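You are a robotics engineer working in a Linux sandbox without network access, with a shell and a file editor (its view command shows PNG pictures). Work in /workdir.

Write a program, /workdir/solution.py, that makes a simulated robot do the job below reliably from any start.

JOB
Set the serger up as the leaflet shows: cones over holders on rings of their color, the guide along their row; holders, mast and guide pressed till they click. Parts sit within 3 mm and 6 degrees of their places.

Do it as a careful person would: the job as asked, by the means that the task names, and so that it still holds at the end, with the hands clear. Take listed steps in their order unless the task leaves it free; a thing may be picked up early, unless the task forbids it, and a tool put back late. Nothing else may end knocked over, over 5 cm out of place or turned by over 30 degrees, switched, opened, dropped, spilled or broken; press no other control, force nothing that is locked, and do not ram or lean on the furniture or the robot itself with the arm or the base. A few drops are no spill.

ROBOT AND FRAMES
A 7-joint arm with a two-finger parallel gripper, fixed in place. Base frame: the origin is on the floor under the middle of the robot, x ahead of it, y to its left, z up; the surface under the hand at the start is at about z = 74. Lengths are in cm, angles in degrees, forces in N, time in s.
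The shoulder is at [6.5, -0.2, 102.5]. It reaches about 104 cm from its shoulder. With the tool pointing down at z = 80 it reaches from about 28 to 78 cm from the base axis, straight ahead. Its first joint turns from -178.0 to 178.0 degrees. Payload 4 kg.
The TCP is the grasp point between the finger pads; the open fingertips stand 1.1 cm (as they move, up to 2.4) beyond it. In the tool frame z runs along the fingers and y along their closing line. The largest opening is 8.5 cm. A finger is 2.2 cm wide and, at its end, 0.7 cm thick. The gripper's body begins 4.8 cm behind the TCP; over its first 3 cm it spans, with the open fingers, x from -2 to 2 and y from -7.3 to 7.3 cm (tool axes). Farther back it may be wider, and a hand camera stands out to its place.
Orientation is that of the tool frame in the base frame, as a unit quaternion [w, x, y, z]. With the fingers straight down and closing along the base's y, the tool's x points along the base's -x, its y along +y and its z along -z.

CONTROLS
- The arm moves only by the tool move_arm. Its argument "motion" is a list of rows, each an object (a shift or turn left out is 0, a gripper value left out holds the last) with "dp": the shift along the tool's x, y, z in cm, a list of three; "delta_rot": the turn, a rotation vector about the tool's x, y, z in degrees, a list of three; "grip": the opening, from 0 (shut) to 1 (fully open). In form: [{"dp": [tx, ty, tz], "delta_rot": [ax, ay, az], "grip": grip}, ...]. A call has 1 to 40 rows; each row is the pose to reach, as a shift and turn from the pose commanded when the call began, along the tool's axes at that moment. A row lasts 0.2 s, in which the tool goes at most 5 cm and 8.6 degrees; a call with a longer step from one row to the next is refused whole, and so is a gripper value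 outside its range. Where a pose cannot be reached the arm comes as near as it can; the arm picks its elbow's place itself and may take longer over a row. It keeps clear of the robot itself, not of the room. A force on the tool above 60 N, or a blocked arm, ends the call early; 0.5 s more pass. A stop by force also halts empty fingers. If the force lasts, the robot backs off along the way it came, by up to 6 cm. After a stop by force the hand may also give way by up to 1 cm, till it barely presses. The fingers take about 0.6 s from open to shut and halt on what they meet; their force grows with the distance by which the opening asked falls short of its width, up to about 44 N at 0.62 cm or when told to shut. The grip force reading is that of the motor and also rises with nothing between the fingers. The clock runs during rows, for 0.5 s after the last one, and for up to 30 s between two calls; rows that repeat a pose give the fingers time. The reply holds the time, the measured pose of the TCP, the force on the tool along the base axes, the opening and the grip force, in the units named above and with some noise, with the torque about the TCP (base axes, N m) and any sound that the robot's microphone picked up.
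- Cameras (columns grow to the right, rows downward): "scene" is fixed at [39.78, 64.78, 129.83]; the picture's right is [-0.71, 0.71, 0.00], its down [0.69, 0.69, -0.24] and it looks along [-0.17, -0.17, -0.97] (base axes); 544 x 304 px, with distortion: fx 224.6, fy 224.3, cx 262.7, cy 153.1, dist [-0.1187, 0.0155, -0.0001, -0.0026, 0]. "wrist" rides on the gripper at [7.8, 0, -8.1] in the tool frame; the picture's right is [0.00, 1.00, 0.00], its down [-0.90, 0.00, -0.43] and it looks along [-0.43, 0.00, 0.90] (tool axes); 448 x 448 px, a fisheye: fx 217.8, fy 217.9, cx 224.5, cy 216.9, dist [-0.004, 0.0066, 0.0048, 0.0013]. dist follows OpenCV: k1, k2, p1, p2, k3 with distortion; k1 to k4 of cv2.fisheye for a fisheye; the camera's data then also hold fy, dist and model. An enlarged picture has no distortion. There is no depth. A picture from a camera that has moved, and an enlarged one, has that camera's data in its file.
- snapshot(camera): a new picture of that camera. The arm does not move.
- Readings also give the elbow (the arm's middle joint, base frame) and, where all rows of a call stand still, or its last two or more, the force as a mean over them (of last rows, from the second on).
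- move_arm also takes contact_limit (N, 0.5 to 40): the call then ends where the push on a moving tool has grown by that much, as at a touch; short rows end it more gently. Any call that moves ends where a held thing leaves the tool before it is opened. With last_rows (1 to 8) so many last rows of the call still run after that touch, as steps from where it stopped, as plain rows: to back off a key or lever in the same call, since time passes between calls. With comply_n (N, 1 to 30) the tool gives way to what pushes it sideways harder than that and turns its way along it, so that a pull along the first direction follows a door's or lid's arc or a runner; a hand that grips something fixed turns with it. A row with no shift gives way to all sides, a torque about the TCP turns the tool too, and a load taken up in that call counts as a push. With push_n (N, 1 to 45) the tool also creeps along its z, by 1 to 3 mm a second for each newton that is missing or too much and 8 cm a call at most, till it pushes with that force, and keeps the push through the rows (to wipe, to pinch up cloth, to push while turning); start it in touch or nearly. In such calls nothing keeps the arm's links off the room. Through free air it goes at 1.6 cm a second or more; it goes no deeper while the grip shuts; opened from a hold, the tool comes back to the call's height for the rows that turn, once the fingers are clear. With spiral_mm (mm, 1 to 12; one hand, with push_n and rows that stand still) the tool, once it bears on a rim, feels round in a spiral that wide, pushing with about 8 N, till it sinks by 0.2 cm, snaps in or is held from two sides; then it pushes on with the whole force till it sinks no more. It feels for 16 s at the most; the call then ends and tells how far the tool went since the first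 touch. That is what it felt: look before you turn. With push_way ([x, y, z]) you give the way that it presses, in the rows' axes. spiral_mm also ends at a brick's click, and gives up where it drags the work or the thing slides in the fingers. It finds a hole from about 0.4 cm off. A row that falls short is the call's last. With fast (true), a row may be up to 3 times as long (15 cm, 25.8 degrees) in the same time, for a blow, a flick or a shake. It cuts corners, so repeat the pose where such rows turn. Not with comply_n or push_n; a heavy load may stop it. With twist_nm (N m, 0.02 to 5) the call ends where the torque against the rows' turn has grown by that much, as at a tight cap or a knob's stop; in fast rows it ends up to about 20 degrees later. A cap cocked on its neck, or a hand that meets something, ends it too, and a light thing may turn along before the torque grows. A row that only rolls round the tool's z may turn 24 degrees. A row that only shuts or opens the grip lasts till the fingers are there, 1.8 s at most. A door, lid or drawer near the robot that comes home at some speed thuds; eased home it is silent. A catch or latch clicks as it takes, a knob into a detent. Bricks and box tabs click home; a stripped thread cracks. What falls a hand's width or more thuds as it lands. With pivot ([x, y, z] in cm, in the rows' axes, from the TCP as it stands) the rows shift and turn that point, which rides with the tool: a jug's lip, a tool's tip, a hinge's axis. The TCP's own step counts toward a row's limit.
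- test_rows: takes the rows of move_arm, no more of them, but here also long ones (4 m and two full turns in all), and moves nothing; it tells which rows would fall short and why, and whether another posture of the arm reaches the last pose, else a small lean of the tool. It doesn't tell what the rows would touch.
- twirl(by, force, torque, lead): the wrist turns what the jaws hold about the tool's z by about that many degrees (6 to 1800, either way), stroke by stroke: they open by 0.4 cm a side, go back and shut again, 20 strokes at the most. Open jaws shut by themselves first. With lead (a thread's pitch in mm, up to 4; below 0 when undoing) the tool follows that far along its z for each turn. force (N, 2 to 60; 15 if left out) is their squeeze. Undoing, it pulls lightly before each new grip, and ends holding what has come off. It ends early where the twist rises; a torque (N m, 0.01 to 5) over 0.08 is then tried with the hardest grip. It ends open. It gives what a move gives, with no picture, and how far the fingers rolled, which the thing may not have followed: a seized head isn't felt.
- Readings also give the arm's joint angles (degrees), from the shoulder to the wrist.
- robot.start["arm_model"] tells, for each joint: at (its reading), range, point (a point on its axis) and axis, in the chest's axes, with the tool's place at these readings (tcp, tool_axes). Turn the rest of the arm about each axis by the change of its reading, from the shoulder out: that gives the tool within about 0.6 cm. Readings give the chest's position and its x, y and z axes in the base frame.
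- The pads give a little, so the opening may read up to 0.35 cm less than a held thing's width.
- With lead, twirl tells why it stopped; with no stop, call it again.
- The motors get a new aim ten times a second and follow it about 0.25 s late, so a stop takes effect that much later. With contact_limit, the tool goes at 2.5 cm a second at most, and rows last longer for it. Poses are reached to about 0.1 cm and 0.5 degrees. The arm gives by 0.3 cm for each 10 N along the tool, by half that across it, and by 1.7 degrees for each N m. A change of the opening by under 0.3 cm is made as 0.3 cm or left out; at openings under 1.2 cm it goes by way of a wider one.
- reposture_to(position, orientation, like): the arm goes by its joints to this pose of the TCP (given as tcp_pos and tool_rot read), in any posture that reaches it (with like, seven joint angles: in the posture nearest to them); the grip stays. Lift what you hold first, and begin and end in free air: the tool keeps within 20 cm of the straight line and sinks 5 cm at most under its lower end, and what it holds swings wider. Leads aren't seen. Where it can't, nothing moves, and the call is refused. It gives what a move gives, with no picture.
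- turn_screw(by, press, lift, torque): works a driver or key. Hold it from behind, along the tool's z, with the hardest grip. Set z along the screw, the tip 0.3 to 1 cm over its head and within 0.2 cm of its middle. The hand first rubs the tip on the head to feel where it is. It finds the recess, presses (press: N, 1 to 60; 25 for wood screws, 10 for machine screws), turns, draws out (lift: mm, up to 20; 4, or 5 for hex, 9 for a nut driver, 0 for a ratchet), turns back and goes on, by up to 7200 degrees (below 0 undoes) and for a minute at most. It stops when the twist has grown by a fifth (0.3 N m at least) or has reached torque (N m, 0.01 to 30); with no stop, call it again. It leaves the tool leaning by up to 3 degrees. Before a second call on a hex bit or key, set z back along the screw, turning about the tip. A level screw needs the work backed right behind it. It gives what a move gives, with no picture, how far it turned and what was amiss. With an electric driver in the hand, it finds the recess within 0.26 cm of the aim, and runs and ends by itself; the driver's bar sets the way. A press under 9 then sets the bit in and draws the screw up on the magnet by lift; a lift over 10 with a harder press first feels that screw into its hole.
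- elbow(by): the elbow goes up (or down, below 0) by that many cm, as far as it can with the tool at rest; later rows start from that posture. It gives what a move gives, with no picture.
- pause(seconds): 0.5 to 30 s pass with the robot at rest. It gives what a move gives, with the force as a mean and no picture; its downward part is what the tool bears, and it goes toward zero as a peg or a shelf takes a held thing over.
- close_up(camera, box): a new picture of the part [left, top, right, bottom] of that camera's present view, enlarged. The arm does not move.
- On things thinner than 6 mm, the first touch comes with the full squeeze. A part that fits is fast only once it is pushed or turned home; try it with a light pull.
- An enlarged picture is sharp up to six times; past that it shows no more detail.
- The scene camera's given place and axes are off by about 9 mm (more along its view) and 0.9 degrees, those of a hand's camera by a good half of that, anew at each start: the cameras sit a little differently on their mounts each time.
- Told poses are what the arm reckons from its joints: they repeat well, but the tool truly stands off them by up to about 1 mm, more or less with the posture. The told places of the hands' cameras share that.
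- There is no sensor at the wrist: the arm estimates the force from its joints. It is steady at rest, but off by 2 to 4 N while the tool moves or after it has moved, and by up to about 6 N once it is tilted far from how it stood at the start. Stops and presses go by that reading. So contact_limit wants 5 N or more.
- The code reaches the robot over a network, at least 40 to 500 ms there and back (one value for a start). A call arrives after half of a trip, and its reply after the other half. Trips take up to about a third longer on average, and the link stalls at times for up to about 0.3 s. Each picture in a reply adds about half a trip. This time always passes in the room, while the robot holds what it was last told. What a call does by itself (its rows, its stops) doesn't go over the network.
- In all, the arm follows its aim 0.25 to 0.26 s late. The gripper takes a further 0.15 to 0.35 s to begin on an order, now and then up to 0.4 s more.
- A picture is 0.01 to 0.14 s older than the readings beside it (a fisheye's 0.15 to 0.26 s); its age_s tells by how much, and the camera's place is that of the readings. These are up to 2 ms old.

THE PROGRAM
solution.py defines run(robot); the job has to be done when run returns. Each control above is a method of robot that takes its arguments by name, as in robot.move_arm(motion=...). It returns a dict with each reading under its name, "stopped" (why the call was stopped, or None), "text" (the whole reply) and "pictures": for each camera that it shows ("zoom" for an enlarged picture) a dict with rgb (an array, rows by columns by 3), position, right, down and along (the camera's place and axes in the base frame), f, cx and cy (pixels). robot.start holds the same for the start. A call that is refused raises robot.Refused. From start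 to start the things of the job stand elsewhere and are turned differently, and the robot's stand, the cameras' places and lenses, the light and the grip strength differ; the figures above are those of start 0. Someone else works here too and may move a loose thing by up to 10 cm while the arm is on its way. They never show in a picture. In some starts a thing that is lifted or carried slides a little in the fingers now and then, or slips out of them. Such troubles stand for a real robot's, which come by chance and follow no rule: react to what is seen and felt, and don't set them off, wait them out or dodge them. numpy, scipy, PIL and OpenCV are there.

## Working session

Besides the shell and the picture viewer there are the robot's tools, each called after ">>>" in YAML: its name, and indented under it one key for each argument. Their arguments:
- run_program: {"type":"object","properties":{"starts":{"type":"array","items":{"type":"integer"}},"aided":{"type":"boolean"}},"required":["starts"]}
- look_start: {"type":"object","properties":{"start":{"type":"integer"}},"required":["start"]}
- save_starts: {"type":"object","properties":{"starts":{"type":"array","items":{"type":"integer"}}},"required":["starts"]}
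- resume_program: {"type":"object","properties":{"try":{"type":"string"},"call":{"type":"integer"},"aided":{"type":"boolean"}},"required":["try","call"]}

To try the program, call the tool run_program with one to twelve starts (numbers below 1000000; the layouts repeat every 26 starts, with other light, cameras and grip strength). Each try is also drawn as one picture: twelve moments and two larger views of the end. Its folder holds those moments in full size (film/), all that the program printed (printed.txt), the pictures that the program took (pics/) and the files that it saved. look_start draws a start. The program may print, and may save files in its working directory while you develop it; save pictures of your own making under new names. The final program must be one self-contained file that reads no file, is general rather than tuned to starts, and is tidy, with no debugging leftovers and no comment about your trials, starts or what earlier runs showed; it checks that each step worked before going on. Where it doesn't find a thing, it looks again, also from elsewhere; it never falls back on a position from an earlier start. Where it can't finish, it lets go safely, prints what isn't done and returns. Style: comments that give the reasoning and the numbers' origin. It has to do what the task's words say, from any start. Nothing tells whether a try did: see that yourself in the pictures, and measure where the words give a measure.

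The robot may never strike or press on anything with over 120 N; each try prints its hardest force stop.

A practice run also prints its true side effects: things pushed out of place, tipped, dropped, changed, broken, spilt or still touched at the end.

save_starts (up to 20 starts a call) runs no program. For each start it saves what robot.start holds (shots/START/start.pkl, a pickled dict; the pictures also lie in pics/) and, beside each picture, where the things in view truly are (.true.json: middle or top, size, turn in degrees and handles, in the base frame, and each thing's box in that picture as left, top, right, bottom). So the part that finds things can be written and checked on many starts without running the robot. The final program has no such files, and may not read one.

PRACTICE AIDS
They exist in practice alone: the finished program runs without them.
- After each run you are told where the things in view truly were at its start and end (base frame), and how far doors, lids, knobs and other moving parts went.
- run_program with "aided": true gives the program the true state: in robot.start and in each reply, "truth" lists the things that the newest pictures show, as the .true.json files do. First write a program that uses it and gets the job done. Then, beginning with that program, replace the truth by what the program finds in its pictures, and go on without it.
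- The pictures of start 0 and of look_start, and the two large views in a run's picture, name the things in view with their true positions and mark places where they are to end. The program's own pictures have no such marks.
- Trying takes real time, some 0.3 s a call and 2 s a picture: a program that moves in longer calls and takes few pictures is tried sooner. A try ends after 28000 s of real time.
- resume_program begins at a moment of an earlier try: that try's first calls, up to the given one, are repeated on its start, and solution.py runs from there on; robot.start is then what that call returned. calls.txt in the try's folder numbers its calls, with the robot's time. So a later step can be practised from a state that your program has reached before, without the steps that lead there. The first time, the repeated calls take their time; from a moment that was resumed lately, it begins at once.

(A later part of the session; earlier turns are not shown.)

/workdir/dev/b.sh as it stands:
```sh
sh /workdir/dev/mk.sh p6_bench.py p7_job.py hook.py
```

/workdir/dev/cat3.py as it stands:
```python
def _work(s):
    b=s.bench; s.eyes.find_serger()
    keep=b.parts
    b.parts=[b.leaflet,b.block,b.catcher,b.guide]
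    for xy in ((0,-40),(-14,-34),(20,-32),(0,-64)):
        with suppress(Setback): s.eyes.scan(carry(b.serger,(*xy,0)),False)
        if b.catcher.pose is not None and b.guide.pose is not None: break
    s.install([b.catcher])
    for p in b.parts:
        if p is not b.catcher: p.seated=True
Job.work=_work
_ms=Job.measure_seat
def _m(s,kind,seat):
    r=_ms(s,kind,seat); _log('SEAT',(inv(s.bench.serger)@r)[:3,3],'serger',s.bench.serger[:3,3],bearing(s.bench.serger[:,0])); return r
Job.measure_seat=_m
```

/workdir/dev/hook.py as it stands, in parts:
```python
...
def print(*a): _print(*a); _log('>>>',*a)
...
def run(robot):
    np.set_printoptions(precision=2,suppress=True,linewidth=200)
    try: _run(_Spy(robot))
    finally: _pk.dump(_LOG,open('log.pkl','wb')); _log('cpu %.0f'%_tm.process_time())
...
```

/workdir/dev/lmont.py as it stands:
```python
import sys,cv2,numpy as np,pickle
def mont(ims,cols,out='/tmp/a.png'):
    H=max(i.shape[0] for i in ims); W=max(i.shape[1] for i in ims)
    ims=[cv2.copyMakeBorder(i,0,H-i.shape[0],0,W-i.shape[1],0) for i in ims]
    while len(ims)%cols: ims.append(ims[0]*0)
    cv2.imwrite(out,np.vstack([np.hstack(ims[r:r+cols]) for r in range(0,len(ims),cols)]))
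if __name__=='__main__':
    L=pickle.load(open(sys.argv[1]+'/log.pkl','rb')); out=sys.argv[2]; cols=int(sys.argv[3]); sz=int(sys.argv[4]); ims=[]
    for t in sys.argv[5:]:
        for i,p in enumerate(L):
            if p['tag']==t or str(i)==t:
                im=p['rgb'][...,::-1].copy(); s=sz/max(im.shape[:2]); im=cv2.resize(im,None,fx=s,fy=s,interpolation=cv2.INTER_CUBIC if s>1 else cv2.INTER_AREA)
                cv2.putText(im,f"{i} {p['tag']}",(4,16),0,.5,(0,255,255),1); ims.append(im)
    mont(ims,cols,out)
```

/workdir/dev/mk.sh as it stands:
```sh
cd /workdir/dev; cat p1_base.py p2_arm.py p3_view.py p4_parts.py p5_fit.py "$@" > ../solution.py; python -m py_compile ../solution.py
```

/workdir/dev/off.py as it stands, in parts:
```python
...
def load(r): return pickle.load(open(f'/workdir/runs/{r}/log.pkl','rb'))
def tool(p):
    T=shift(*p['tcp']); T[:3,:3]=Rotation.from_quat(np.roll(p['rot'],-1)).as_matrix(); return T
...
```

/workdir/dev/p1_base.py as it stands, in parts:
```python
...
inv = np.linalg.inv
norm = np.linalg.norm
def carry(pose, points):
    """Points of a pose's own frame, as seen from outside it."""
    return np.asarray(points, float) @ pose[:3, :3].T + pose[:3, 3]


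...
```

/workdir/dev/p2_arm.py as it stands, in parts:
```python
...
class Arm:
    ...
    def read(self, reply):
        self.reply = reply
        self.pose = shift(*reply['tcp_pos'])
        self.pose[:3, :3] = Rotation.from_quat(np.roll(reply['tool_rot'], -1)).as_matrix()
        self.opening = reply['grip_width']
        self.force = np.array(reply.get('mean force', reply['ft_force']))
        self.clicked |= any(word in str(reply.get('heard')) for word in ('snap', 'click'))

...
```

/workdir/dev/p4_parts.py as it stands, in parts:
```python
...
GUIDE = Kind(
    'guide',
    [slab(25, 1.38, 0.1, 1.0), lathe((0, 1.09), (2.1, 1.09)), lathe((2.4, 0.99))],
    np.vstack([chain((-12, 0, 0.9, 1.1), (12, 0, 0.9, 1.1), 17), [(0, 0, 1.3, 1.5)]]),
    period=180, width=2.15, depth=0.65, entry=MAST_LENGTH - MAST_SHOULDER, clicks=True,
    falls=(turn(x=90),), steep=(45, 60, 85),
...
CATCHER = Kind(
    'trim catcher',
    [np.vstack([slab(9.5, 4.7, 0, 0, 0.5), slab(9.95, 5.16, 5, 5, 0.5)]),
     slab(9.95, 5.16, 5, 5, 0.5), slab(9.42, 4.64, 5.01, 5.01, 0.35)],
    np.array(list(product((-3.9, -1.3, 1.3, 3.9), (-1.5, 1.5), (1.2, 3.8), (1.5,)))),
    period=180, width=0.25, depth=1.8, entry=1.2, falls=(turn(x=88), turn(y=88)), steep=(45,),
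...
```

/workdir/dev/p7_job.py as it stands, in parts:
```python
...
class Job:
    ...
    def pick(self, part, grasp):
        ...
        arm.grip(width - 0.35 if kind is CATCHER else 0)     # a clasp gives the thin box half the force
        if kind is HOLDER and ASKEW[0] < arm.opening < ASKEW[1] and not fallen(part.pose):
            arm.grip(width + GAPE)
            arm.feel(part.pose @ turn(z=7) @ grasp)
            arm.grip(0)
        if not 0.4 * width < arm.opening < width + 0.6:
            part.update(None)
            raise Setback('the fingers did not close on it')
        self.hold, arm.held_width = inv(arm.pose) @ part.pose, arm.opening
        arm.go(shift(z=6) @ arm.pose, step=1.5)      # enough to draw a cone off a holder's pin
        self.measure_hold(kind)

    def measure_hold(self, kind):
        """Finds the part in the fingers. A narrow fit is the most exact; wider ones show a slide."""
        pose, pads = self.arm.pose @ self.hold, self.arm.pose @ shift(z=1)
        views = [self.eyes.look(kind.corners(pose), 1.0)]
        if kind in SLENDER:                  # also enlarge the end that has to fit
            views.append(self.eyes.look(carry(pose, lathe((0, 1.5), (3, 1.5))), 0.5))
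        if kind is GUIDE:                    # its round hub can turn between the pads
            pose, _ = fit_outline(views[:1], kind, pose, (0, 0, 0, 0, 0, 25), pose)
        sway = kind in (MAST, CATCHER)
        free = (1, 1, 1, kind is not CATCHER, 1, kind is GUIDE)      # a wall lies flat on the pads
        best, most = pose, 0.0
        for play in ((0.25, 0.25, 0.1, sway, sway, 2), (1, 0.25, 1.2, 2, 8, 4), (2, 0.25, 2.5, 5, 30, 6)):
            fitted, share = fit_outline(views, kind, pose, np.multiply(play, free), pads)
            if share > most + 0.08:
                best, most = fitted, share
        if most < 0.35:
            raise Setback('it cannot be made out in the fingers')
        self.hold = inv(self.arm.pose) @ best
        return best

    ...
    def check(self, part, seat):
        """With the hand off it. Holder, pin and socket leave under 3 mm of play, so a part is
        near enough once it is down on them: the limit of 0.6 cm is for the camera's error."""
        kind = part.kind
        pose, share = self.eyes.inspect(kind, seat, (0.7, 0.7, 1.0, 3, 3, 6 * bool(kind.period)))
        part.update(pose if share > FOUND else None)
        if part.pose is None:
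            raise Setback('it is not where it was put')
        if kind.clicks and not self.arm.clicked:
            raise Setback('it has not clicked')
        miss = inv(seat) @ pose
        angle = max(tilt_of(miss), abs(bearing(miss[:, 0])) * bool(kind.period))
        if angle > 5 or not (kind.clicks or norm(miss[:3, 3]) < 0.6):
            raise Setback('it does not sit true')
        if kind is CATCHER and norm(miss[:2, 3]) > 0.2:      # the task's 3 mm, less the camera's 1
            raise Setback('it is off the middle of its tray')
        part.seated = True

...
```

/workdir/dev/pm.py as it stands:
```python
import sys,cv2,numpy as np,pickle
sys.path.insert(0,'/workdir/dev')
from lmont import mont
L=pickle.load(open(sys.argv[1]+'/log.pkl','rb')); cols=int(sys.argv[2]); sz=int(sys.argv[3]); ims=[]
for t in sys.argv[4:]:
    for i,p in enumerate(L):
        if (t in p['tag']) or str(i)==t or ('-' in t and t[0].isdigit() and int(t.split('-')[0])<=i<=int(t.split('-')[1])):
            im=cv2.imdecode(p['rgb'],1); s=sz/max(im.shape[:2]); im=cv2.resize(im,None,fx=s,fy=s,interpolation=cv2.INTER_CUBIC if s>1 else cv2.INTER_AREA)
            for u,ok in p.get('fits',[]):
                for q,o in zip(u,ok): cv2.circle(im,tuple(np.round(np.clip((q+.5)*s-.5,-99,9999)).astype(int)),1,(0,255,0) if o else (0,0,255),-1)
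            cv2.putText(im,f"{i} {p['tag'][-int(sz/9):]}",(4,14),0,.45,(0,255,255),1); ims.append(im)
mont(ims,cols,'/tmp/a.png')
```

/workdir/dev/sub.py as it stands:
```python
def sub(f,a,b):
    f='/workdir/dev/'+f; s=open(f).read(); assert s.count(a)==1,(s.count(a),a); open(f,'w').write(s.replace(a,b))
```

```bash
cd /workdir && for s in 133 139 131; do echo "== $s"; sed -n '/uncover/,$p' runs/062_start$s/log.txt | grep -v -E " pic |enter>line_up|cpu|>>>" | sed -E 's/_work>install>seat>//; s/ j3=.*//' | cut -c1-150 | awk '!(/fit trim/ && p ~ /fit trim/){print} {p=$0}'; done
python - <<'E'
import subprocess,cv2,numpy as np
ims=[]
for s in (133,139):
    L=[l.split()[2] for l in open(f'/workdir/runs/062_start{s}/log.txt') if ' pic ' in l]
    subprocess.run(['python','/workdir/dev/pm.py',f'/workdir/runs/062_start{s}','2','400',L[-3],L[-1]]); ims.append(cv2.imread('/tmp/a.png'))
cv2.imwrite('/tmp/a.png',np.hstack(ims))
E
```

```text
== 133
  #44 88s _m>measure_seat>uncover_tray>go p[40.46, 14.31, 91.43] a[-43.8, -19.6, 2.7] F[-0.3, -0.5, -2.2] w0.29 f41
     fit tray 0.78 at [ -8.47 -26.8    1.  ] tilt 0.0 moved [-0.26 -0.4   0.  ] [0. 0. 0.] 
SEAT [ -8.47 -26.8    1.  ] serger [28.58 44.19 74.  ] 45.466736040444054
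  #50 96s enter>feel p[38.62, 15.86, 80.44] a[-43.6, -19.9, 2.9] F[-0.3, -1.1, 0.6] w0.29 f40
     fit trim catcher 0.76 at [ -8.62 -26.84   1.36] tilt 0.1 moved [ 0.04  0.15 -0.11] [0. 0. 0.] truth off [-0.13 -0.28  0.07] tilt 0
  #52 97s line_up>go p[38.71, 16.0, 80.48] a[-43.6, -19.8, 3.0] F[-0.6, -1.3, -0.2] w0.29 f40
  #53 99s lower>feel p[38.68, 16.02, 80.18] a[-43.6, -19.8, 2.9] F[-0.3, -0.6, 1.0] w0.29 f41
  #54 100s let_go>grip p[38.68, 16.02, 80.18] a[-43.6, -19.8, 2.9] F[0.1, -0.6, 0.6] w1.6 f0
  #55 102s let_go>go p[38.72, 15.97, 89.19] a[-43.6, -19.8, 3.0] F[0.6, -1.8, -1.3] w1.6 f0
     fit trim catcher 0.83 at [ -8.32 -26.81   1.  ] tilt 0.4 moved [0.11 0.1  0.  ] [ 0.3 -0.3  0. ] truth off [-0.06 -0.16  0.01] tilt 0
     miss trim catcher [-0.14  0.01  0.  ] 0.4
== 139
  #34 78s _m>measure_seat>uncover_tray>go p[48.0, -13.26, 91.23] a[-91.1, -20.0, -3.2] F[0.2, 0.1, -1.5] w0.28 f44
     fit tray 0.75 at [ -7.68 -26.52   1.  ] tilt 0.0 moved [0.32 0.18 0.  ] [0. 0. 0.] 
SEAT [ -7.68 -26.52   1.  ] serger [51.16 16.01 74.  ] -0.3799154514521532
  #41 90s enter>feel p[47.99, -10.62, 80.3] a[-90.9, -19.4, -2.9] F[0.9, 0.0, 0.5] w0.28 f44
     fit trim catcher 0.67 at [ -7.67 -26.57   1.29] tilt 0.1 moved [ 0.04 -0.   -0.04] [-0.  0. -0.] truth off [0.21 0.19 0.2 ] tilt 0
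  #43 92s line_up>go p[48.01, -10.61, 80.42] a[-90.9, -19.5, -2.8] F[0.7, 0.3, 0.3] w0.28 f43
  #44 93s line_up>settle p[48.02, -10.52, 80.41] a[-90.9, -19.5, -2.8] F[0.7, 0.0, 0.3] w0.28 f44
  #45 94s line_up>settle p[48.0, -10.61, 80.41] a[-90.9, -19.5, -2.8] F[0.8, 0.5, 0.1] w0.28 f43
  #46 96s line_up>settle p[48.0, -10.6, 80.41] a[-90.9, -19.5, -2.8] F[0.5, 0.5, 0.1] w0.28 f43
  #47 97s lower>feel p[48.0, -10.54, 80.23] a[-90.9, -19.5, -3.0] F[1.4, 0.8, 1.3] w0.28 f43
  #48 99s let_go>grip p[48.01, -10.54, 80.23] a[-90.9, -19.5, -2.8] F[1.5, 0.6, 0.8] w1.6 f0
  #49 101s let_go>go p[47.99, -10.53, 89.19] a[-90.9, -19.5, -3.0] F[-0.2, -0.7, 0.2] w1.6 f0
     fit trim catcher 0.87 at [ -7.79 -26.52   1.14] tilt 0.6 moved [-0.11  0.    0.14] [-0.5  0.3  0.3] truth off [0.11 0.16 0.14] tilt 0
     miss trim catcher [-0.11  0.    0.14] 0.6
== 131
  #40 77s _m>measure_seat>uncover_tray>go p[47.78, -38.1, 84.81] a[-2.4, 36.1, 3.2] F[-0.2, 1.2, 0.6] w0.29 f35
     fit tray 0.74 at [ -7.82 -26.69   1.  ] tilt 0.0 moved [0.18 0.01 0.  ] [0. 0. 0.] 
SEAT [ -7.82 -26.69   1.  ] serger [56.17  1.07 74.  ] -0.15664939583072948
  #47 86s enter>feel p[47.88, -27.99, 80.52] a[-2.4, 36.1, 3.2] F[0.0, 0.0, 0.1] w0.29 f34
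     fit trim catcher 0.73 at [ -7.87 -26.65   1.36] tilt 0.1 moved [-0.01  0.    0.  ] [-0. -0. -0.] truth off [-0.08  0.04  0.06] tilt 0
  #49 88s line_up>go p[47.94, -28.07, 80.55] a[-1.9, 36.1, 3.1] F[-2.2, -0.1, -1.9] w0.29 f34
  #50 89s line_up>settle p[47.94, -28.06, 80.54] a[-1.9, 36.1, 3.1] F[-2.3, -0.2, -1.9] w0.29 f34
  #51 90s lower>feel p[47.99, -28.1, 80.22] a[-1.9, 36.1, 3.1] F[1.4, 0.6, -1.0] w0.29 f34
  #52 92s let_go>grip p[47.91, -28.04, 80.22] a[-1.9, 36.1, 3.1] F[1.2, 0.1, -1.7] w1.6 f0
  #53 93s let_go>go p[47.95, -28.02, 89.22] a[-1.9, 36.1, 3.1] F[-1.1, -0.7, -0.9] w1.6 f0
     fit trim catcher 0.78 at [ -7.85 -26.69   1.03] tilt 0.7 moved [-0.04 -0.    0.03] [-0.7  0.  -0.5] truth off [-0.06  0.03  0.03] tilt 0
     miss trim catcher [0.04 0.   0.03] 0.7
```

View /tmp/a.png

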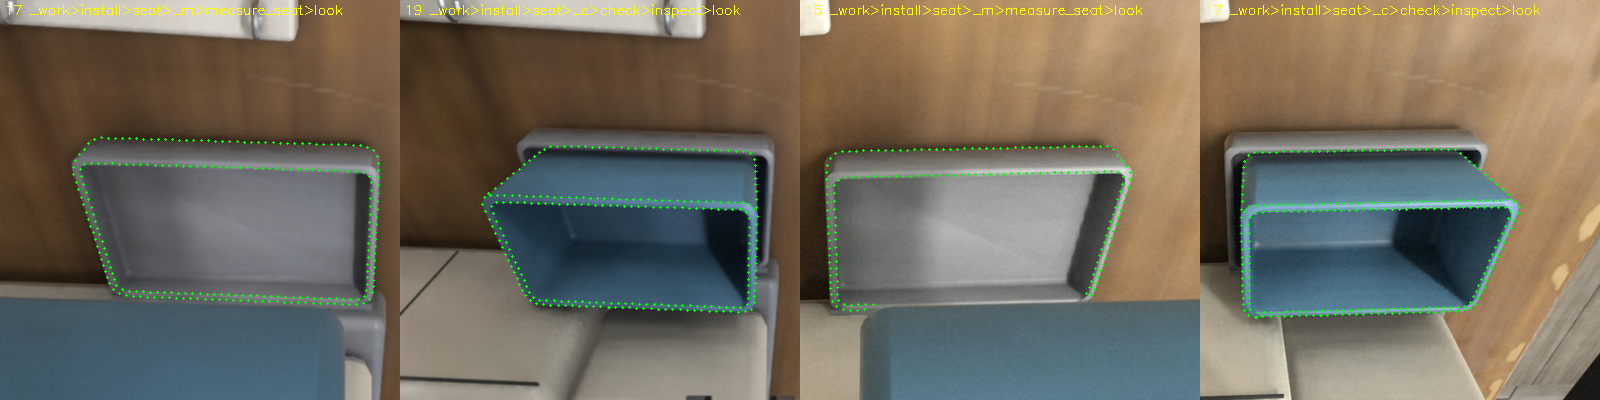

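```bash
cd /workdir/dev && cat > t31.py <<'E'
# distance from the pads' middle plane to the catcher's true middle, at release
import glob
exec(open('/workdir/dev/off.py').read())
out=[]
for d in sorted(glob.glob('/workdir/runs/05[3-7]_*')+glob.glob('/workdir/runs/062_*')):
    try: L=load(d.split('/')[-1])
    except Exception: continue
    for p in L:
        if 'measure_hold' in p['tag'] and p['w']<0.5 and p['truth']:
            for t in p['truth']:
                if t['name']=='trim catcher': out.append(abs(carry(inv(tool(p)),t['centre'])[1]))
out=np.array(out)
for m,e in ((out>3.5,4.737),(out<3.5,2.35)): print(m.sum(),'mean %.3f sd %.3f'%(out[m].mean(),out[m].std()),'model',e)
E
python t31.py
```

```text
63 mean 4.753 sd 0.051 model 4.737
38 mean 2.344 sd 0.044 model 2.35
```

```bash
cd /workdir/dev && grep -n "From here on" p7_job.py && python - <<'E'
import sys
sys.path.insert(0,'/workdir/dev')
from sub import sub
sub('p7_job.py','''        self.hold, arm.held_width = inv(arm.pose) @ part.pose, arm.opening
''','''        self.hold, arm.held_width = inv(arm.pose) @ part.pose, arm.opening
        if kind is CATCHER:                  # its wall now lies flat between the pads, wherever it stood
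            self.hold = inv(grasp)
''')
sub('p7_job.py','''        free = (1, 1, 1, kind is not CATCHER, 1, kind is GUIDE)      # a wall lies flat on the pads
''','''        # A pinched wall can only slide and turn in the plane of the pads.
        free = (1, 0, 1, 0, 1, 0) if kind is CATCHER else (1, 1, 1, 1, 1, kind is GUIDE)
''')
sub('p7_job.py',"norm(miss[:2, 3]) > 0.2:      # the task's 3 mm, less the camera's 1","norm(miss[:2, 3]) > 0.15:     # half of the task's 3 mm is the camera's")
E
sh mk.sh p6_bench.py p7_job.py hook.py cat3.py
```

```text
156:        # From here on it stays in its place even if the fingers come off; the check tells the rest.
```

>>> run_program:
  starts: [133,131,139,122,130]
  aided: true

```text
start 133: the program ran to its end; ended at 683 s after 399 calls; force stops 0; side effects: none; picture: runs/063_start133/film.png
truly, at the start (base frame, cm): serger cone middle [11.8, 41.6, 79.6], turned -103.0 degrees; serger cone middle [6.1, 78.9, 79.6], turned 1.0 degrees; serger cone middle [26.4, 62.2, 79.6], turned 120.0 degrees; serger cone middle [0.1, 69.7, 79.6], turned 33.0 degrees; trim catcher middle [70.3, 19.2, 76.5], turned -90.0 degrees; cone holder middle [6.1, 56.0, 76.0], turned -24.0 degrees; cone holder middle [0.5, 50.2, 76.0], turned 27.0 degrees; cone holder middle [-10.8, 68.6, 76.0], turned 121.0 degrees; cone holder middle [17.4, 52.1, 76.0], turned -33.0 degrees; thread mast middle [15.0, 69.5, 87.0], turned -35.0 degrees; thread guide middle [54.1, 21.2, 75.2], turned -137.0 degrees
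truly, at the end (base frame, cm): serger cone middle [11.8, 41.6, 79.6], turned -103.0 degrees; serger cone middle [6.1, 78.9, 79.6], turned 1.0 degrees; serger cone middle [26.4, 62.2, 79.6], turned 120.0 degrees; serger cone middle [0.1, 69.7, 79.6], turned 33.0 degrees; trim catcher middle [41.8, 19.6, 77.5], turned 45.0 degrees; cone holder middle [6.1, 56.0, 76.0], turned -24.0 degrees; cone holder middle [0.5, 50.2, 76.0], turned 27.0 degrees; cone holder middle [-10.8, 68.6, 76.0], turned 121.0 degrees; cone holder middle [17.4, 52.1, 76.0], turned -33.0 degrees; thread mast middle [15.0, 69.5, 87.0], turned -35.0 degrees; thread guide middle [54.1, 21.2, 75.2], turned -137.0 degrees
trim catcher: it is off the middle of its tray
trim catcher: it is off the middle of its tray
trim catcher: it is off the middle of its tray
trim catcher: it is off the middle of its tray
trim catcher: it is off the middle of its tray
trim catcher: it is off the middle of its tray
trim catcher: it slipped out of the fingers
trim catcher: it is off the middle of its tray
trim catcher: it is off the middle of its tray
trim catcher: it is off the middle of its tray
trim catcher: it is off the middle of its tray
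Stopped: the trim catcher could not be seated.
Not in place: trim catcher, guide

start 131: the program ran to its end; ended at 479 s after 153 calls; force stops 0; side effects: none; picture: runs/063_start131/film.png
truly, at the start (base frame, cm): serger cone middle [40.2, 24.3, 79.6], turned -55.0 degrees; serger cone middle [67.7, 36.5, 79.6], turned 62.0 degrees; serger cone middle [42.0, 43.1, 79.6], turned 38.0 degrees; serger cone middle [54.4, 36.4, 79.6], turned -39.0 degrees; trim catcher middle [53.2, -51.1, 76.5], turned 37.0 degrees; cone holder middle [46.1, 9.8, 76.0], turned 124.0 degrees; cone holder middle [51.5, 20.1, 76.0], turned -15.0 degrees; cone holder middle [61.0, 11.2, 76.0], turned 38.0 degrees; cone holder middle [71.3, 9.5, 76.0], turned -147.0 degrees; thread mast middle [63.1, 24.5, 87.0], turned -95.0 degrees; thread guide middle [50.3, -34.9, 75.2], turned 0.0 degrees
truly, at the end (base frame, cm): serger cone middle [40.2, 24.3, 79.6], turned -55.0 degrees; serger cone middle [67.7, 36.5, 79.6], turned 62.0 degrees; serger cone middle [42.0, 43.1, 79.6], turned 38.0 degrees; serger cone middle [54.4, 36.4, 79.6], turned -39.0 degrees; trim catcher middle [48.2, -25.8, 78.1], turned -178.0 degrees; cone holder middle [46.1, 9.8, 76.0], turned 124.0 degrees; cone holder middle [51.5, 20.1, 76.0], turned -15.0 degrees; cone holder middle [61.0, 11.2, 76.0], turned 38.0 degrees; cone holder middle [71.3, 9.5, 76.0], turned -147.0 degrees; thread mast middle [63.1, 24.5, 87.0], turned -95.0 degrees; thread guide middle [50.3, -34.9, 75.2], turned 0.0 degrees
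trim catcher: it is off the middle of its tray
trim catcher: it slipped out of the fingers
trim catcher: it slipped out of the fingers
trim catcher: it slipped out of the fingers
trim catcher: there is no room for the hand
trim catcher: there is no room for the hand
trim catcher: there is no room for the hand
trim catcher: there is no room for the hand
trim catcher: there is no room for the hand
trim catcher: there is no room for the hand
trim catcher: there is no room for the hand
Stopped: the trim catcher could not be seated.
Not in place: trim catcher, guide

start 139: the program ran to its end; ended at 286 s after 100 calls; force stops 0; side effects: none; picture: runs/063_start139/film.png
truly, at the start (base frame, cm): serger cone middle [61.6, 58.9, 79.6], turned 109.0 degrees; serger cone middle [52.4, 33.9, 79.6], turned -90.0 degrees; serger cone middle [48.3, 45.7, 79.6], turned -61.0 degrees; serger cone middle [45.9, 56.0, 79.6], turned 109.0 degrees; trim catcher middle [56.3, -34.5, 76.5], turned -66.0 degrees; cone holder middle [37.5, 27.0, 76.0], turned 48.0 degrees; cone holder middle [71.0, 26.0, 76.0], turned -106.0 degrees; cone holder middle [46.9, 23.0, 76.0], turned -2.0 degrees; cone holder middle [60.7, 29.1, 76.0], turned 95.0 degrees; thread mast middle [59.9, 44.3, 87.0], turned -53.0 degrees; thread guide middle [60.8, -17.6, 75.2], turned 3.0 degrees; mast block middle [59.9, 44.3, 75.7], turned -53.0 degrees
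truly, at the end (base frame, cm): serger cone middle [61.6, 58.9, 79.6], turned 109.0 degrees; serger cone middle [52.4, 33.9, 79.6], turned -90.0 degrees; serger cone middle [48.3, 45.7, 79.6], turned -61.0 degrees; serger cone middle [45.9, 56.0, 79.6], turned 109.0 degrees; trim catcher middle [43.5, -10.6, 77.5], turned 180.0 degrees; cone holder middle [37.5, 27.0, 76.0], turned 48.0 degrees; cone holder middle [71.0, 26.0, 76.0], turned -106.0 degrees; cone holder middle [46.9, 23.0, 76.0], turned -2.0 degrees; cone holder middle [60.7, 29.1, 76.0], turned 95.0 degrees; thread mast middle [59.9, 44.3, 87.0], turned -53.0 degrees; thread guide middle [60.8, -17.6, 75.2], turned 3.0 degrees
trim catcher: it is off the middle of its tray
trim catcher: it slipped out of the fingers
trim catcher: there is no room for the hand
trim catcher: there is no room for the hand
trim catcher: there is no room for the hand
trim catcher: there is no room for the hand
trim catcher: there is no room for the hand
trim catcher: there is no room for the hand
trim catcher: there is no room for the hand
trim catcher: there is no room for the hand
trim catcher: there is no room for the hand
Stopped: the trim catcher could not be seated.
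Not in place: trim catcher, guide

start 122: the program ran to its end; ended at 107 s after 48 calls; force stops 0; side effects: none; picture: runs/063_start122/film.png
truly, at the start (base frame, cm): serger cone middle [17.5, 62.3, 79.6], turned -42.0 degrees; serger cone middle [-3.7, 65.9, 79.6], turned -119.0 degrees; serger cone middle [17.3, 43.1, 79.6], turned 80.0 degrees; serger cone middle [7.9, 74.4, 79.6], turned 156.0 degrees; trim catcher middle [64.3, -2.1, 76.5], turned 155.0 degrees; cone holder middle [6.3, 48.3, 76.0], turned 144.0 degrees; cone holder middle [23.8, 51.1, 76.0], turned 93.0 degrees; cone holder middle [17.2, 28.9, 76.0], turned 50.0 degrees; cone holder middle [36.0, 55.8, 76.0], turned 96.0 degrees; thread mast middle [23.6, 73.6, 87.0], turned -46.0 degrees
truly, at the end (base frame, cm): serger cone middle [17.5, 62.3, 79.6], turned -42.0 degrees; serger cone middle [-3.7, 65.9, 79.6], turned -119.0 degrees; serger cone middle [17.3, 43.1, 79.6], turned 80.0 degrees; serger cone middle [7.9, 74.4, 79.6], turned 156.0 degrees; trim catcher middle [45.3, 15.9, 77.5], turned 45.0 degrees; cone holder middle [6.3, 48.3, 76.0], turned 144.0 degrees; cone holder middle [23.8, 51.1, 76.0], turned 93.0 degrees; cone holder middle [17.2, 28.9, 76.0], turned 50.0 degrees; cone holder middle [36.0, 55.8, 76.0], turned 96.0 degrees; thread mast middle [23.6, 73.6, 87.0], turned -46.0 degrees; thread guide middle [57.5, 19.1, 75.2], turned -132.0 degrees
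The serger is set up.

start 130: the program ran to its end; ended at 131 s after 65 calls; force stops 0; side effects: none; picture: runs/063_start130/film.png
truly, at the start (base frame, cm): serger cone middle [9.2, 78.3, 79.6], turned 28.0 degrees; serger cone middle [10.4, 64.3, 79.6], turned -37.0 degrees; serger cone middle [11.0, 46.4, 79.6], turned 48.0 degrees; serger cone middle [17.5, 55.6, 79.6], turned 43.0 degrees; trim catcher middle [65.6, 27.8, 76.5], turned 20.0 degrees; cone holder middle [-1.7, 66.0, 76.0], turned 37.0 degrees; cone holder middle [21.8, 45.1, 76.0], turned -30.0 degrees; cone holder middle [52.5, 58.2, 76.0], turned -32.0 degrees; cone holder middle [30.1, 53.3, 76.0], turned -51.0 degrees; thread mast middle [24.8, 69.8, 87.0], turned -48.0 degrees; thread guide middle [69.1, 8.8, 75.2], turned 33.0 degrees
truly, at the end (base frame, cm): serger cone middle [9.2, 78.3, 79.6], turned 28.0 degrees; serger cone middle [10.4, 64.3, 79.6], turned -37.0 degrees; serger cone middle [11.0, 46.4, 79.6], turned 48.0 degrees; serger cone middle [17.5, 55.6, 79.6], turned 43.0 degrees; trim catcher middle [48.9, 19.6, 77.5], turned 45.0 degrees; cone holder middle [-1.7, 66.0, 76.0], turned 37.0 degrees; cone holder middle [21.8, 45.1, 76.0], turned -30.0 degrees; cone holder middle [52.5, 58.2, 76.0], turned -32.0 degrees; cone holder middle [30.1, 53.3, 76.0], turned -51.0 degrees; thread mast middle [24.8, 69.8, 87.0], turned -48.0 degrees; thread guide middle [69.1, 8.8, 75.2], turned 33.0 degrees
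trim catcher: things are no longer where they were
The serger is set up.
```

```bash
cd /workdir; ls dev runs | head -120; cat dev/p7_job.py
```

```text
dev:
ar.sh
b.sh
calib.py
cat.py
cat2.py
cat3.py
cat4.py
cat5.py
cfg.py
cl.sh
ct.py
drop.py
e1.py
final_v1.py
final_v2.py
final_v3.py
geo.py
hook.py
lg.sh
lib0.py
lmont.py
mk.sh
mont.py
off.py
ov.py
p1_base.py
p2_arm.py
p3_view.py
p4_parts.py
p5_fit.py
p6_bench.py
p7_job.py
play.py
pm.py
res.py
sh.py
sl.py
sl2.py
st.py
sub.py
t1.py
t10.py
t11.py
t12.py
t13.py
t14.py
t15.py
t16.py
t17.py
t18.py
t19.py
t2.py
t20.py
t21.py
t22.py
t23.py
t24.py
t3.py
t30.py
t31.py
t4.py
t5.py
t6.py
t7.py
t8.py
t9.py
x2.py
x3.py
x4.py
x5.py
x_collect.py
x_job.py
x_sh.py
x_sh2.py
x_tw.py

runs:
003_start5
004_start5
005_start5
006_start5
007_start5
008_start5
009_start5
009_start7
010_start5
011_start5
011_start7
012_start0
012_start1
012_start10
012_start11
012_start12
012_start13
012_start2
012_start3
012_start4
012_start6
012_start8
012_start9
013_start7
014_start7
015_start7
016_start7
017_start7
018_start7
019_start7
020_start0
020_start1
020_start2
020_start3
020_start4
020_start5
020_start6
020_start8
021_start10
021_start11
021_start12
021_start13


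# ---------------------------------------------------------------- the job

SETBACKS = 10                # as many of them, or of extra moves, are put up with in each step
# A holder's neck has eight flats: 2.2 cm across them and 2.4 across the corners. At these
# openings the pads are about 7 degrees off two flats, and it would snap round in mid-air.
ASKEW = (2.265, 2.335)
# Where a part is tried on its pin or socket, whose chamfers take up about a millimetre.
PROBES = np.vstack([np.zeros((2, 3)), lathe((0, 0.15))[::6], lathe((0, 0.3))[::3]])


class Job:
    def __init__(self, robot):
        self.robot = robot
        self.arm, self.bench = Arm(robot), Bench()
        self.eyes = Eyes(robot, self.arm, self.bench)
        self.hold = None                     # the held part's pose in the tool's frame

    def pick(self, part, grasp):
        arm, bench, eyes, kind = self.arm, self.bench, self.eyes, part.kind
        width = kind.span(grasp)

        def above(height):
            """A fallen part is come at along the fingers, as one may have to go into its opening."""
            pose = part.pose @ grasp
            return pose @ shift(z=height / pose[2, 2]) if fallen(part.pose) else shift(z=height) @ pose

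        part.tried.append(above(0))
        # At this height the fingertips are still 1.5 cm over the part.
        hover = kind.top(part.pose) + 4 - above(0)[2, 3]
        arm.grip(width + GAPE)
        arm.follow(bench.route(arm.pose, raised(above(hover + 5), 0), arm.opening))
        # Someone may have moved things meanwhile, so each step down begins with a new look.
        for height in (hover, 0):
            known = bench.known()
            eyes.overview(part.last_seen, 18)
            if part.pose is not None:
                part.update(eyes.inspect_loose(kind, part.pose))
            if bench.known() != known:
                raise Setback('things are no longer where they were')
            if arm.feel(above(height)) > 0.4:
                part.update(None)
                raise Setback('the hand met something on its way down')
        arm.settle(above(0))
        arm.grip(width - 0.35 if kind is CATCHER else 0)     # a clasp gives the thin box half the force
        if kind is HOLDER and ASKEW[0] < arm.opening < ASKEW[1] and not fallen(part.pose):
            arm.grip(width + GAPE)
            arm.feel(part.pose @ turn(z=7) @ grasp)
            arm.grip(0)
        if not 0.4 * width < arm.opening < width + 0.6:
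            part.update(None)
            raise Setback('the fingers did not close on it')
        self.hold, arm.held_width = inv(arm.pose) @ part.pose, arm.opening
        if kind is CATCHER:                  # its wall now lies flat between the pads, wherever it stood
            self.hold = inv(grasp)
        arm.go(shift(z=6) @ arm.pose, step=1.5)      # enough to draw a cone off a holder's pin
        self.measure_hold(kind)

    def measure_hold(self, kind):
        """Finds the part in the fingers. A narrow fit is the most exact; wider ones show a slide."""
        pose, pads = self.arm.pose @ self.hold, self.arm.pose @ shift(z=1)
        views = [self.eyes.look(kind.corners(pose), 1.0)]
        if kind in SLENDER:                  # also enlarge the end that has to fit
            views.append(self.eyes.look(carry(pose, lathe((0, 1.5), (3, 1.5))), 0.5))
        if kind is GUIDE:                    # its round hub can turn between the pads
            pose, _ = fit_outline(views[:1], kind, pose, (0, 0, 0, 0, 0, 25), pose)
        sway = kind in (MAST, CATCHER)
        # A pinched wall can only slide and turn in the plane of the pads.
        free = (1, 0, 1, 0, 1, 0) if kind is CATCHER else (1, 1, 1, 1, 1, kind is GUIDE)
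        best, most = pose, 0.0
        for play in ((0.25, 0.25, 0.1, sway, sway, 2), (1, 0.25, 1.2, 2, 8, 4), (2, 0.25, 2.5, 5, 30, 6)):
            fitted, share = fit_outline(views, kind, pose, np.multiply(play, free), pads)
            if share > most + 0.08:
                best, most = fitted, share
        if most < 0.35:
            raise Setback('it cannot be made out in the fingers')
        self.hold = inv(self.arm.pose) @ best
        return best

    def uncover_tray(self):
        """The held catcher hides its tray, so it is drawn back; if held by a long wall, aside."""
        pose = self.arm.pose @ shift(z=-7)
        if abs(self.hold[1, 1]) > 0.7:
            pose = shift(*-10 * self.bench.serger[:3, 1]) @ self.arm.pose
        if reachable(pose):
            self.arm.go(pose, step=2.0)

    def measure_seat(self, kind, seat):
        """Seen as the part was just seen in the fingers, so that the camera's errors cancel."""
        if kind is CATCHER:
            self.uncover_tray()
        view = self.eyes.look(kind.landmark.corners(seat), 1.0)
        view.clear *= 1 - silhouette(view, kind, self.arm.pose @ self.hold)
        seen, share = fit_outline([view], kind.landmark, seat, (0.5, 0.5, 0, 0, 0, 0))
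        return seen if share > FOUND else seat

    def carry_over(self, part, place):
        """Takes the part to just over a place; returns the place in the turn that suits the hand."""
        arm, bench, kind = self.arm, self.bench, part.kind
        cost, place = bench.best_turn(part, place, inv(self.hold), slack=0.5)
        if cost == np.inf:
            raise Setback('there is no room for the hand at its place')
        over = shift(z=kind.entry + 3.5) @ place @ inv(self.hold)
        hanging = TABLE + 2 + norm(self.hold[:3, 3])         # a lying part swings down as it is set up
        arm.follow(bench.route(arm.pose, over, arm.opening, part, self.hold, hanging))
        self.measure_hold(kind)
        return place

    def push(self, force, rows=8, **options):
        down = -self.arm.pose[2, :3]
        self.arm.send([self.arm.pose] * rows, push_n=force, push_way=down.tolist(), **options)
        self.arm.check_hold()

    def line_up(self, pose):
        """Brings the held part exactly to that pose."""
        goal = pose @ inv(self.hold)
        self.arm.go(goal, step=1.0)
        self.arm.settle(goal, self.hold[:3, 3])

    def enter(self, kind, seat):
        """Lowers the part a little past the top of its pin or socket, feeling around if it catches."""
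        arm = self.arm
        for x, y, _ in PROBES if kind is MAST else PROBES[1::4]:
            self.line_up(shift(x, y, kind.entry + 0.6) @ seat)
            # The spiral is no use on the mast: its foot sticks while the hand circles.
            if arm.feel(shift(z=-1.5) @ arm.pose, step=0.2) > 0.4 and kind is not MAST:
                self.push(8, spiral_mm=5)
            offset = (inv(seat) @ self.measure_hold(kind))[:3, 3]
            if offset[2] < kind.entry - 0.5 and norm(offset[:2]) < 0.8:
                return
            arm.go(shift(z=kind.entry + 0.6 - offset[2]) @ arm.pose, step=1.0)
        raise Setback('it does not go into its place')

    def lower(self, place):
        """Down until the part bears on something; 0.25 cm past its place give about 7 N."""
        height = (self.arm.pose @ self.hold)[2, 3] - place[2, 3]
        self.arm.feel(shift(z=-height - 0.25) @ self.arm.pose, step=0.3)

    def press(self):
        """Presses ever harder, up to the 45 N that a push fit may take (task), until it clicks."""
        for force in (18, 30, 40, 45):
            if not self.arm.clicked:
                self.push(force)
        if not self.arm.clicked:             # the reading may be 6 N high; 0.25 cm more add 8 N
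            self.arm.send([shift(z=-0.25) @ self.arm.pose] * 4)
        self.push(2, rows=6)                 # takes the strain off the arm

    def let_go(self):
        self.arm.grip(self.arm.opening + 1.3)
        self.hold = None
        self.arm.go(raised(self.arm.pose, min(self.arm.pose[2, 3] + 9, OVERHEAD + 2)), step=2.0)

    def seat(self, part):
        kind = part.kind
        seat = self.measure_seat(kind, self.carry_over(part, part.seat))
        self.arm.clicked = False
        self.enter(kind, seat)
        # From here on it stays in its place even if the fingers come off; the check tells the rest.
        with suppress(Setback):
            if kind is CATCHER:              # the tray has 3 mm of play, so it doesn't centre it
                self.line_up(shift(z=0.4) @ seat)
            self.lower(seat)
            if kind.clicks:
                self.press()
        part.update(seat)
        self.let_go()
        self.check(part, seat)

    def check(self, part, seat):
        """With the hand off it. Holder, pin and socket leave under 3 mm of play, so a part is
        near enough once it is down on them: the limit of 0.6 cm is for the camera's error."""
        kind = part.kind
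        pose, share = self.eyes.inspect(kind, seat, (0.7, 0.7, 1.0, 3, 3, 6 * bool(kind.period)))
        part.update(pose if share > FOUND else None)
        if part.pose is None:
            raise Setback('it is not where it was put')
        if kind.clicks and not self.arm.clicked:
            raise Setback('it has not clicked')
        miss = inv(seat) @ pose
        angle = max(tilt_of(miss), abs(bearing(miss[:, 0])) * bool(kind.period))
        if angle > 5 or not (kind.clicks or norm(miss[:3, 3]) < 0.6):
            raise Setback('it does not sit true')
        if kind is CATCHER and norm(miss[:2, 3]) > 0.15:     # half of the task's 3 mm is the camera's
            raise Setback('it is off the middle of its tray')
        part.seated = True

    def set_down(self, part, rest):
        rest = self.carry_over(part, rest)
        if part.kind is MAST:
            self.enter(MAST, rest)
        else:
            self.arm.go(shift(z=1.5) @ rest @ inv(self.hold), step=1.5)
        self.lower(rest)
        part.update(rest)
        part.update(None)                    # it may settle a little, so it is looked for anew
        self.let_go()

    def free_the_hand(self, part):
        """After a setback: sets down what is still held, and backs away."""
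        for rest in self.bench.rests(part) if self.arm.held_width else []:
            with suppress(Setback, self.robot.Refused):
                return self.set_down(part, rest)
            if not self.arm.held_width:
                break
        with suppress(Setback, self.robot.Refused):
            if self.arm.held_width:          # no rest was reached: down onto whatever is below
                self.arm.feel(shift(z=TABLE - self.arm.pose[2, 3]) @ self.arm.pose)
        if self.hold is not None:
            part.update(self.arm.pose @ self.hold)
            part.update(None)
        with suppress(Setback, self.robot.Refused):
            self.let_go()

    def attempt(self, part):
        self.eyes.search(part)
        if part.pose is None:
            raise Lost(f'the {part} is nowhere to be seen')
        moved, grasp, goal = self.bench.plan(part)
        try:
            self.pick(moved, grasp)
            if goal is moved.seat:
                self.seat(moved)
            else:
                self.set_down(moved, goal)
        except (Setback, self.robot.Refused):
            self.free_the_hand(moved)
            raise

    def install(self, parts):
        """One step of the leaflet. A part that gives trouble waits until the others have had
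        their turn, since they may be what is in its way."""
        queue = list(parts)
        for _ in range(len(parts) + SETBACKS):
            part = queue.pop(0)
            try:
                self.attempt(part)
            except (Setback, self.robot.Refused) as setback:
                print(f'{part}: {setback}')
            if not part.seated:
                queue.append(part)
            if not queue:
                return
        raise Lost(f'the {queue[0]} could not be seated')

    def work(self):
        bench = self.bench
        self.eyes.find_serger()
        self.eyes.search()
        # The row is filled from its far end, so the hand never has to reach over a seated cone.
        for parts in (bench.holders[::-1], bench.cones[::-1], [bench.mast], [bench.guide], [bench.catcher]):
            self.install(parts)
        self.eyes.hover(carry(bench.serger, (0, 20, 0)))     # well clear, over the emptied table


def run(robot):
    job = Job(robot)
    try:
        job.work()
    except (Lost, Setback, robot.Refused) as reason:
        print(f'Stopped: {reason}.')
    missing = [str(part) for part in job.bench.parts if part.kind.holds and not part.seated]
    print('Not in place: ' + ', '.join(missing) if missing else 'The serger is set up.')
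```

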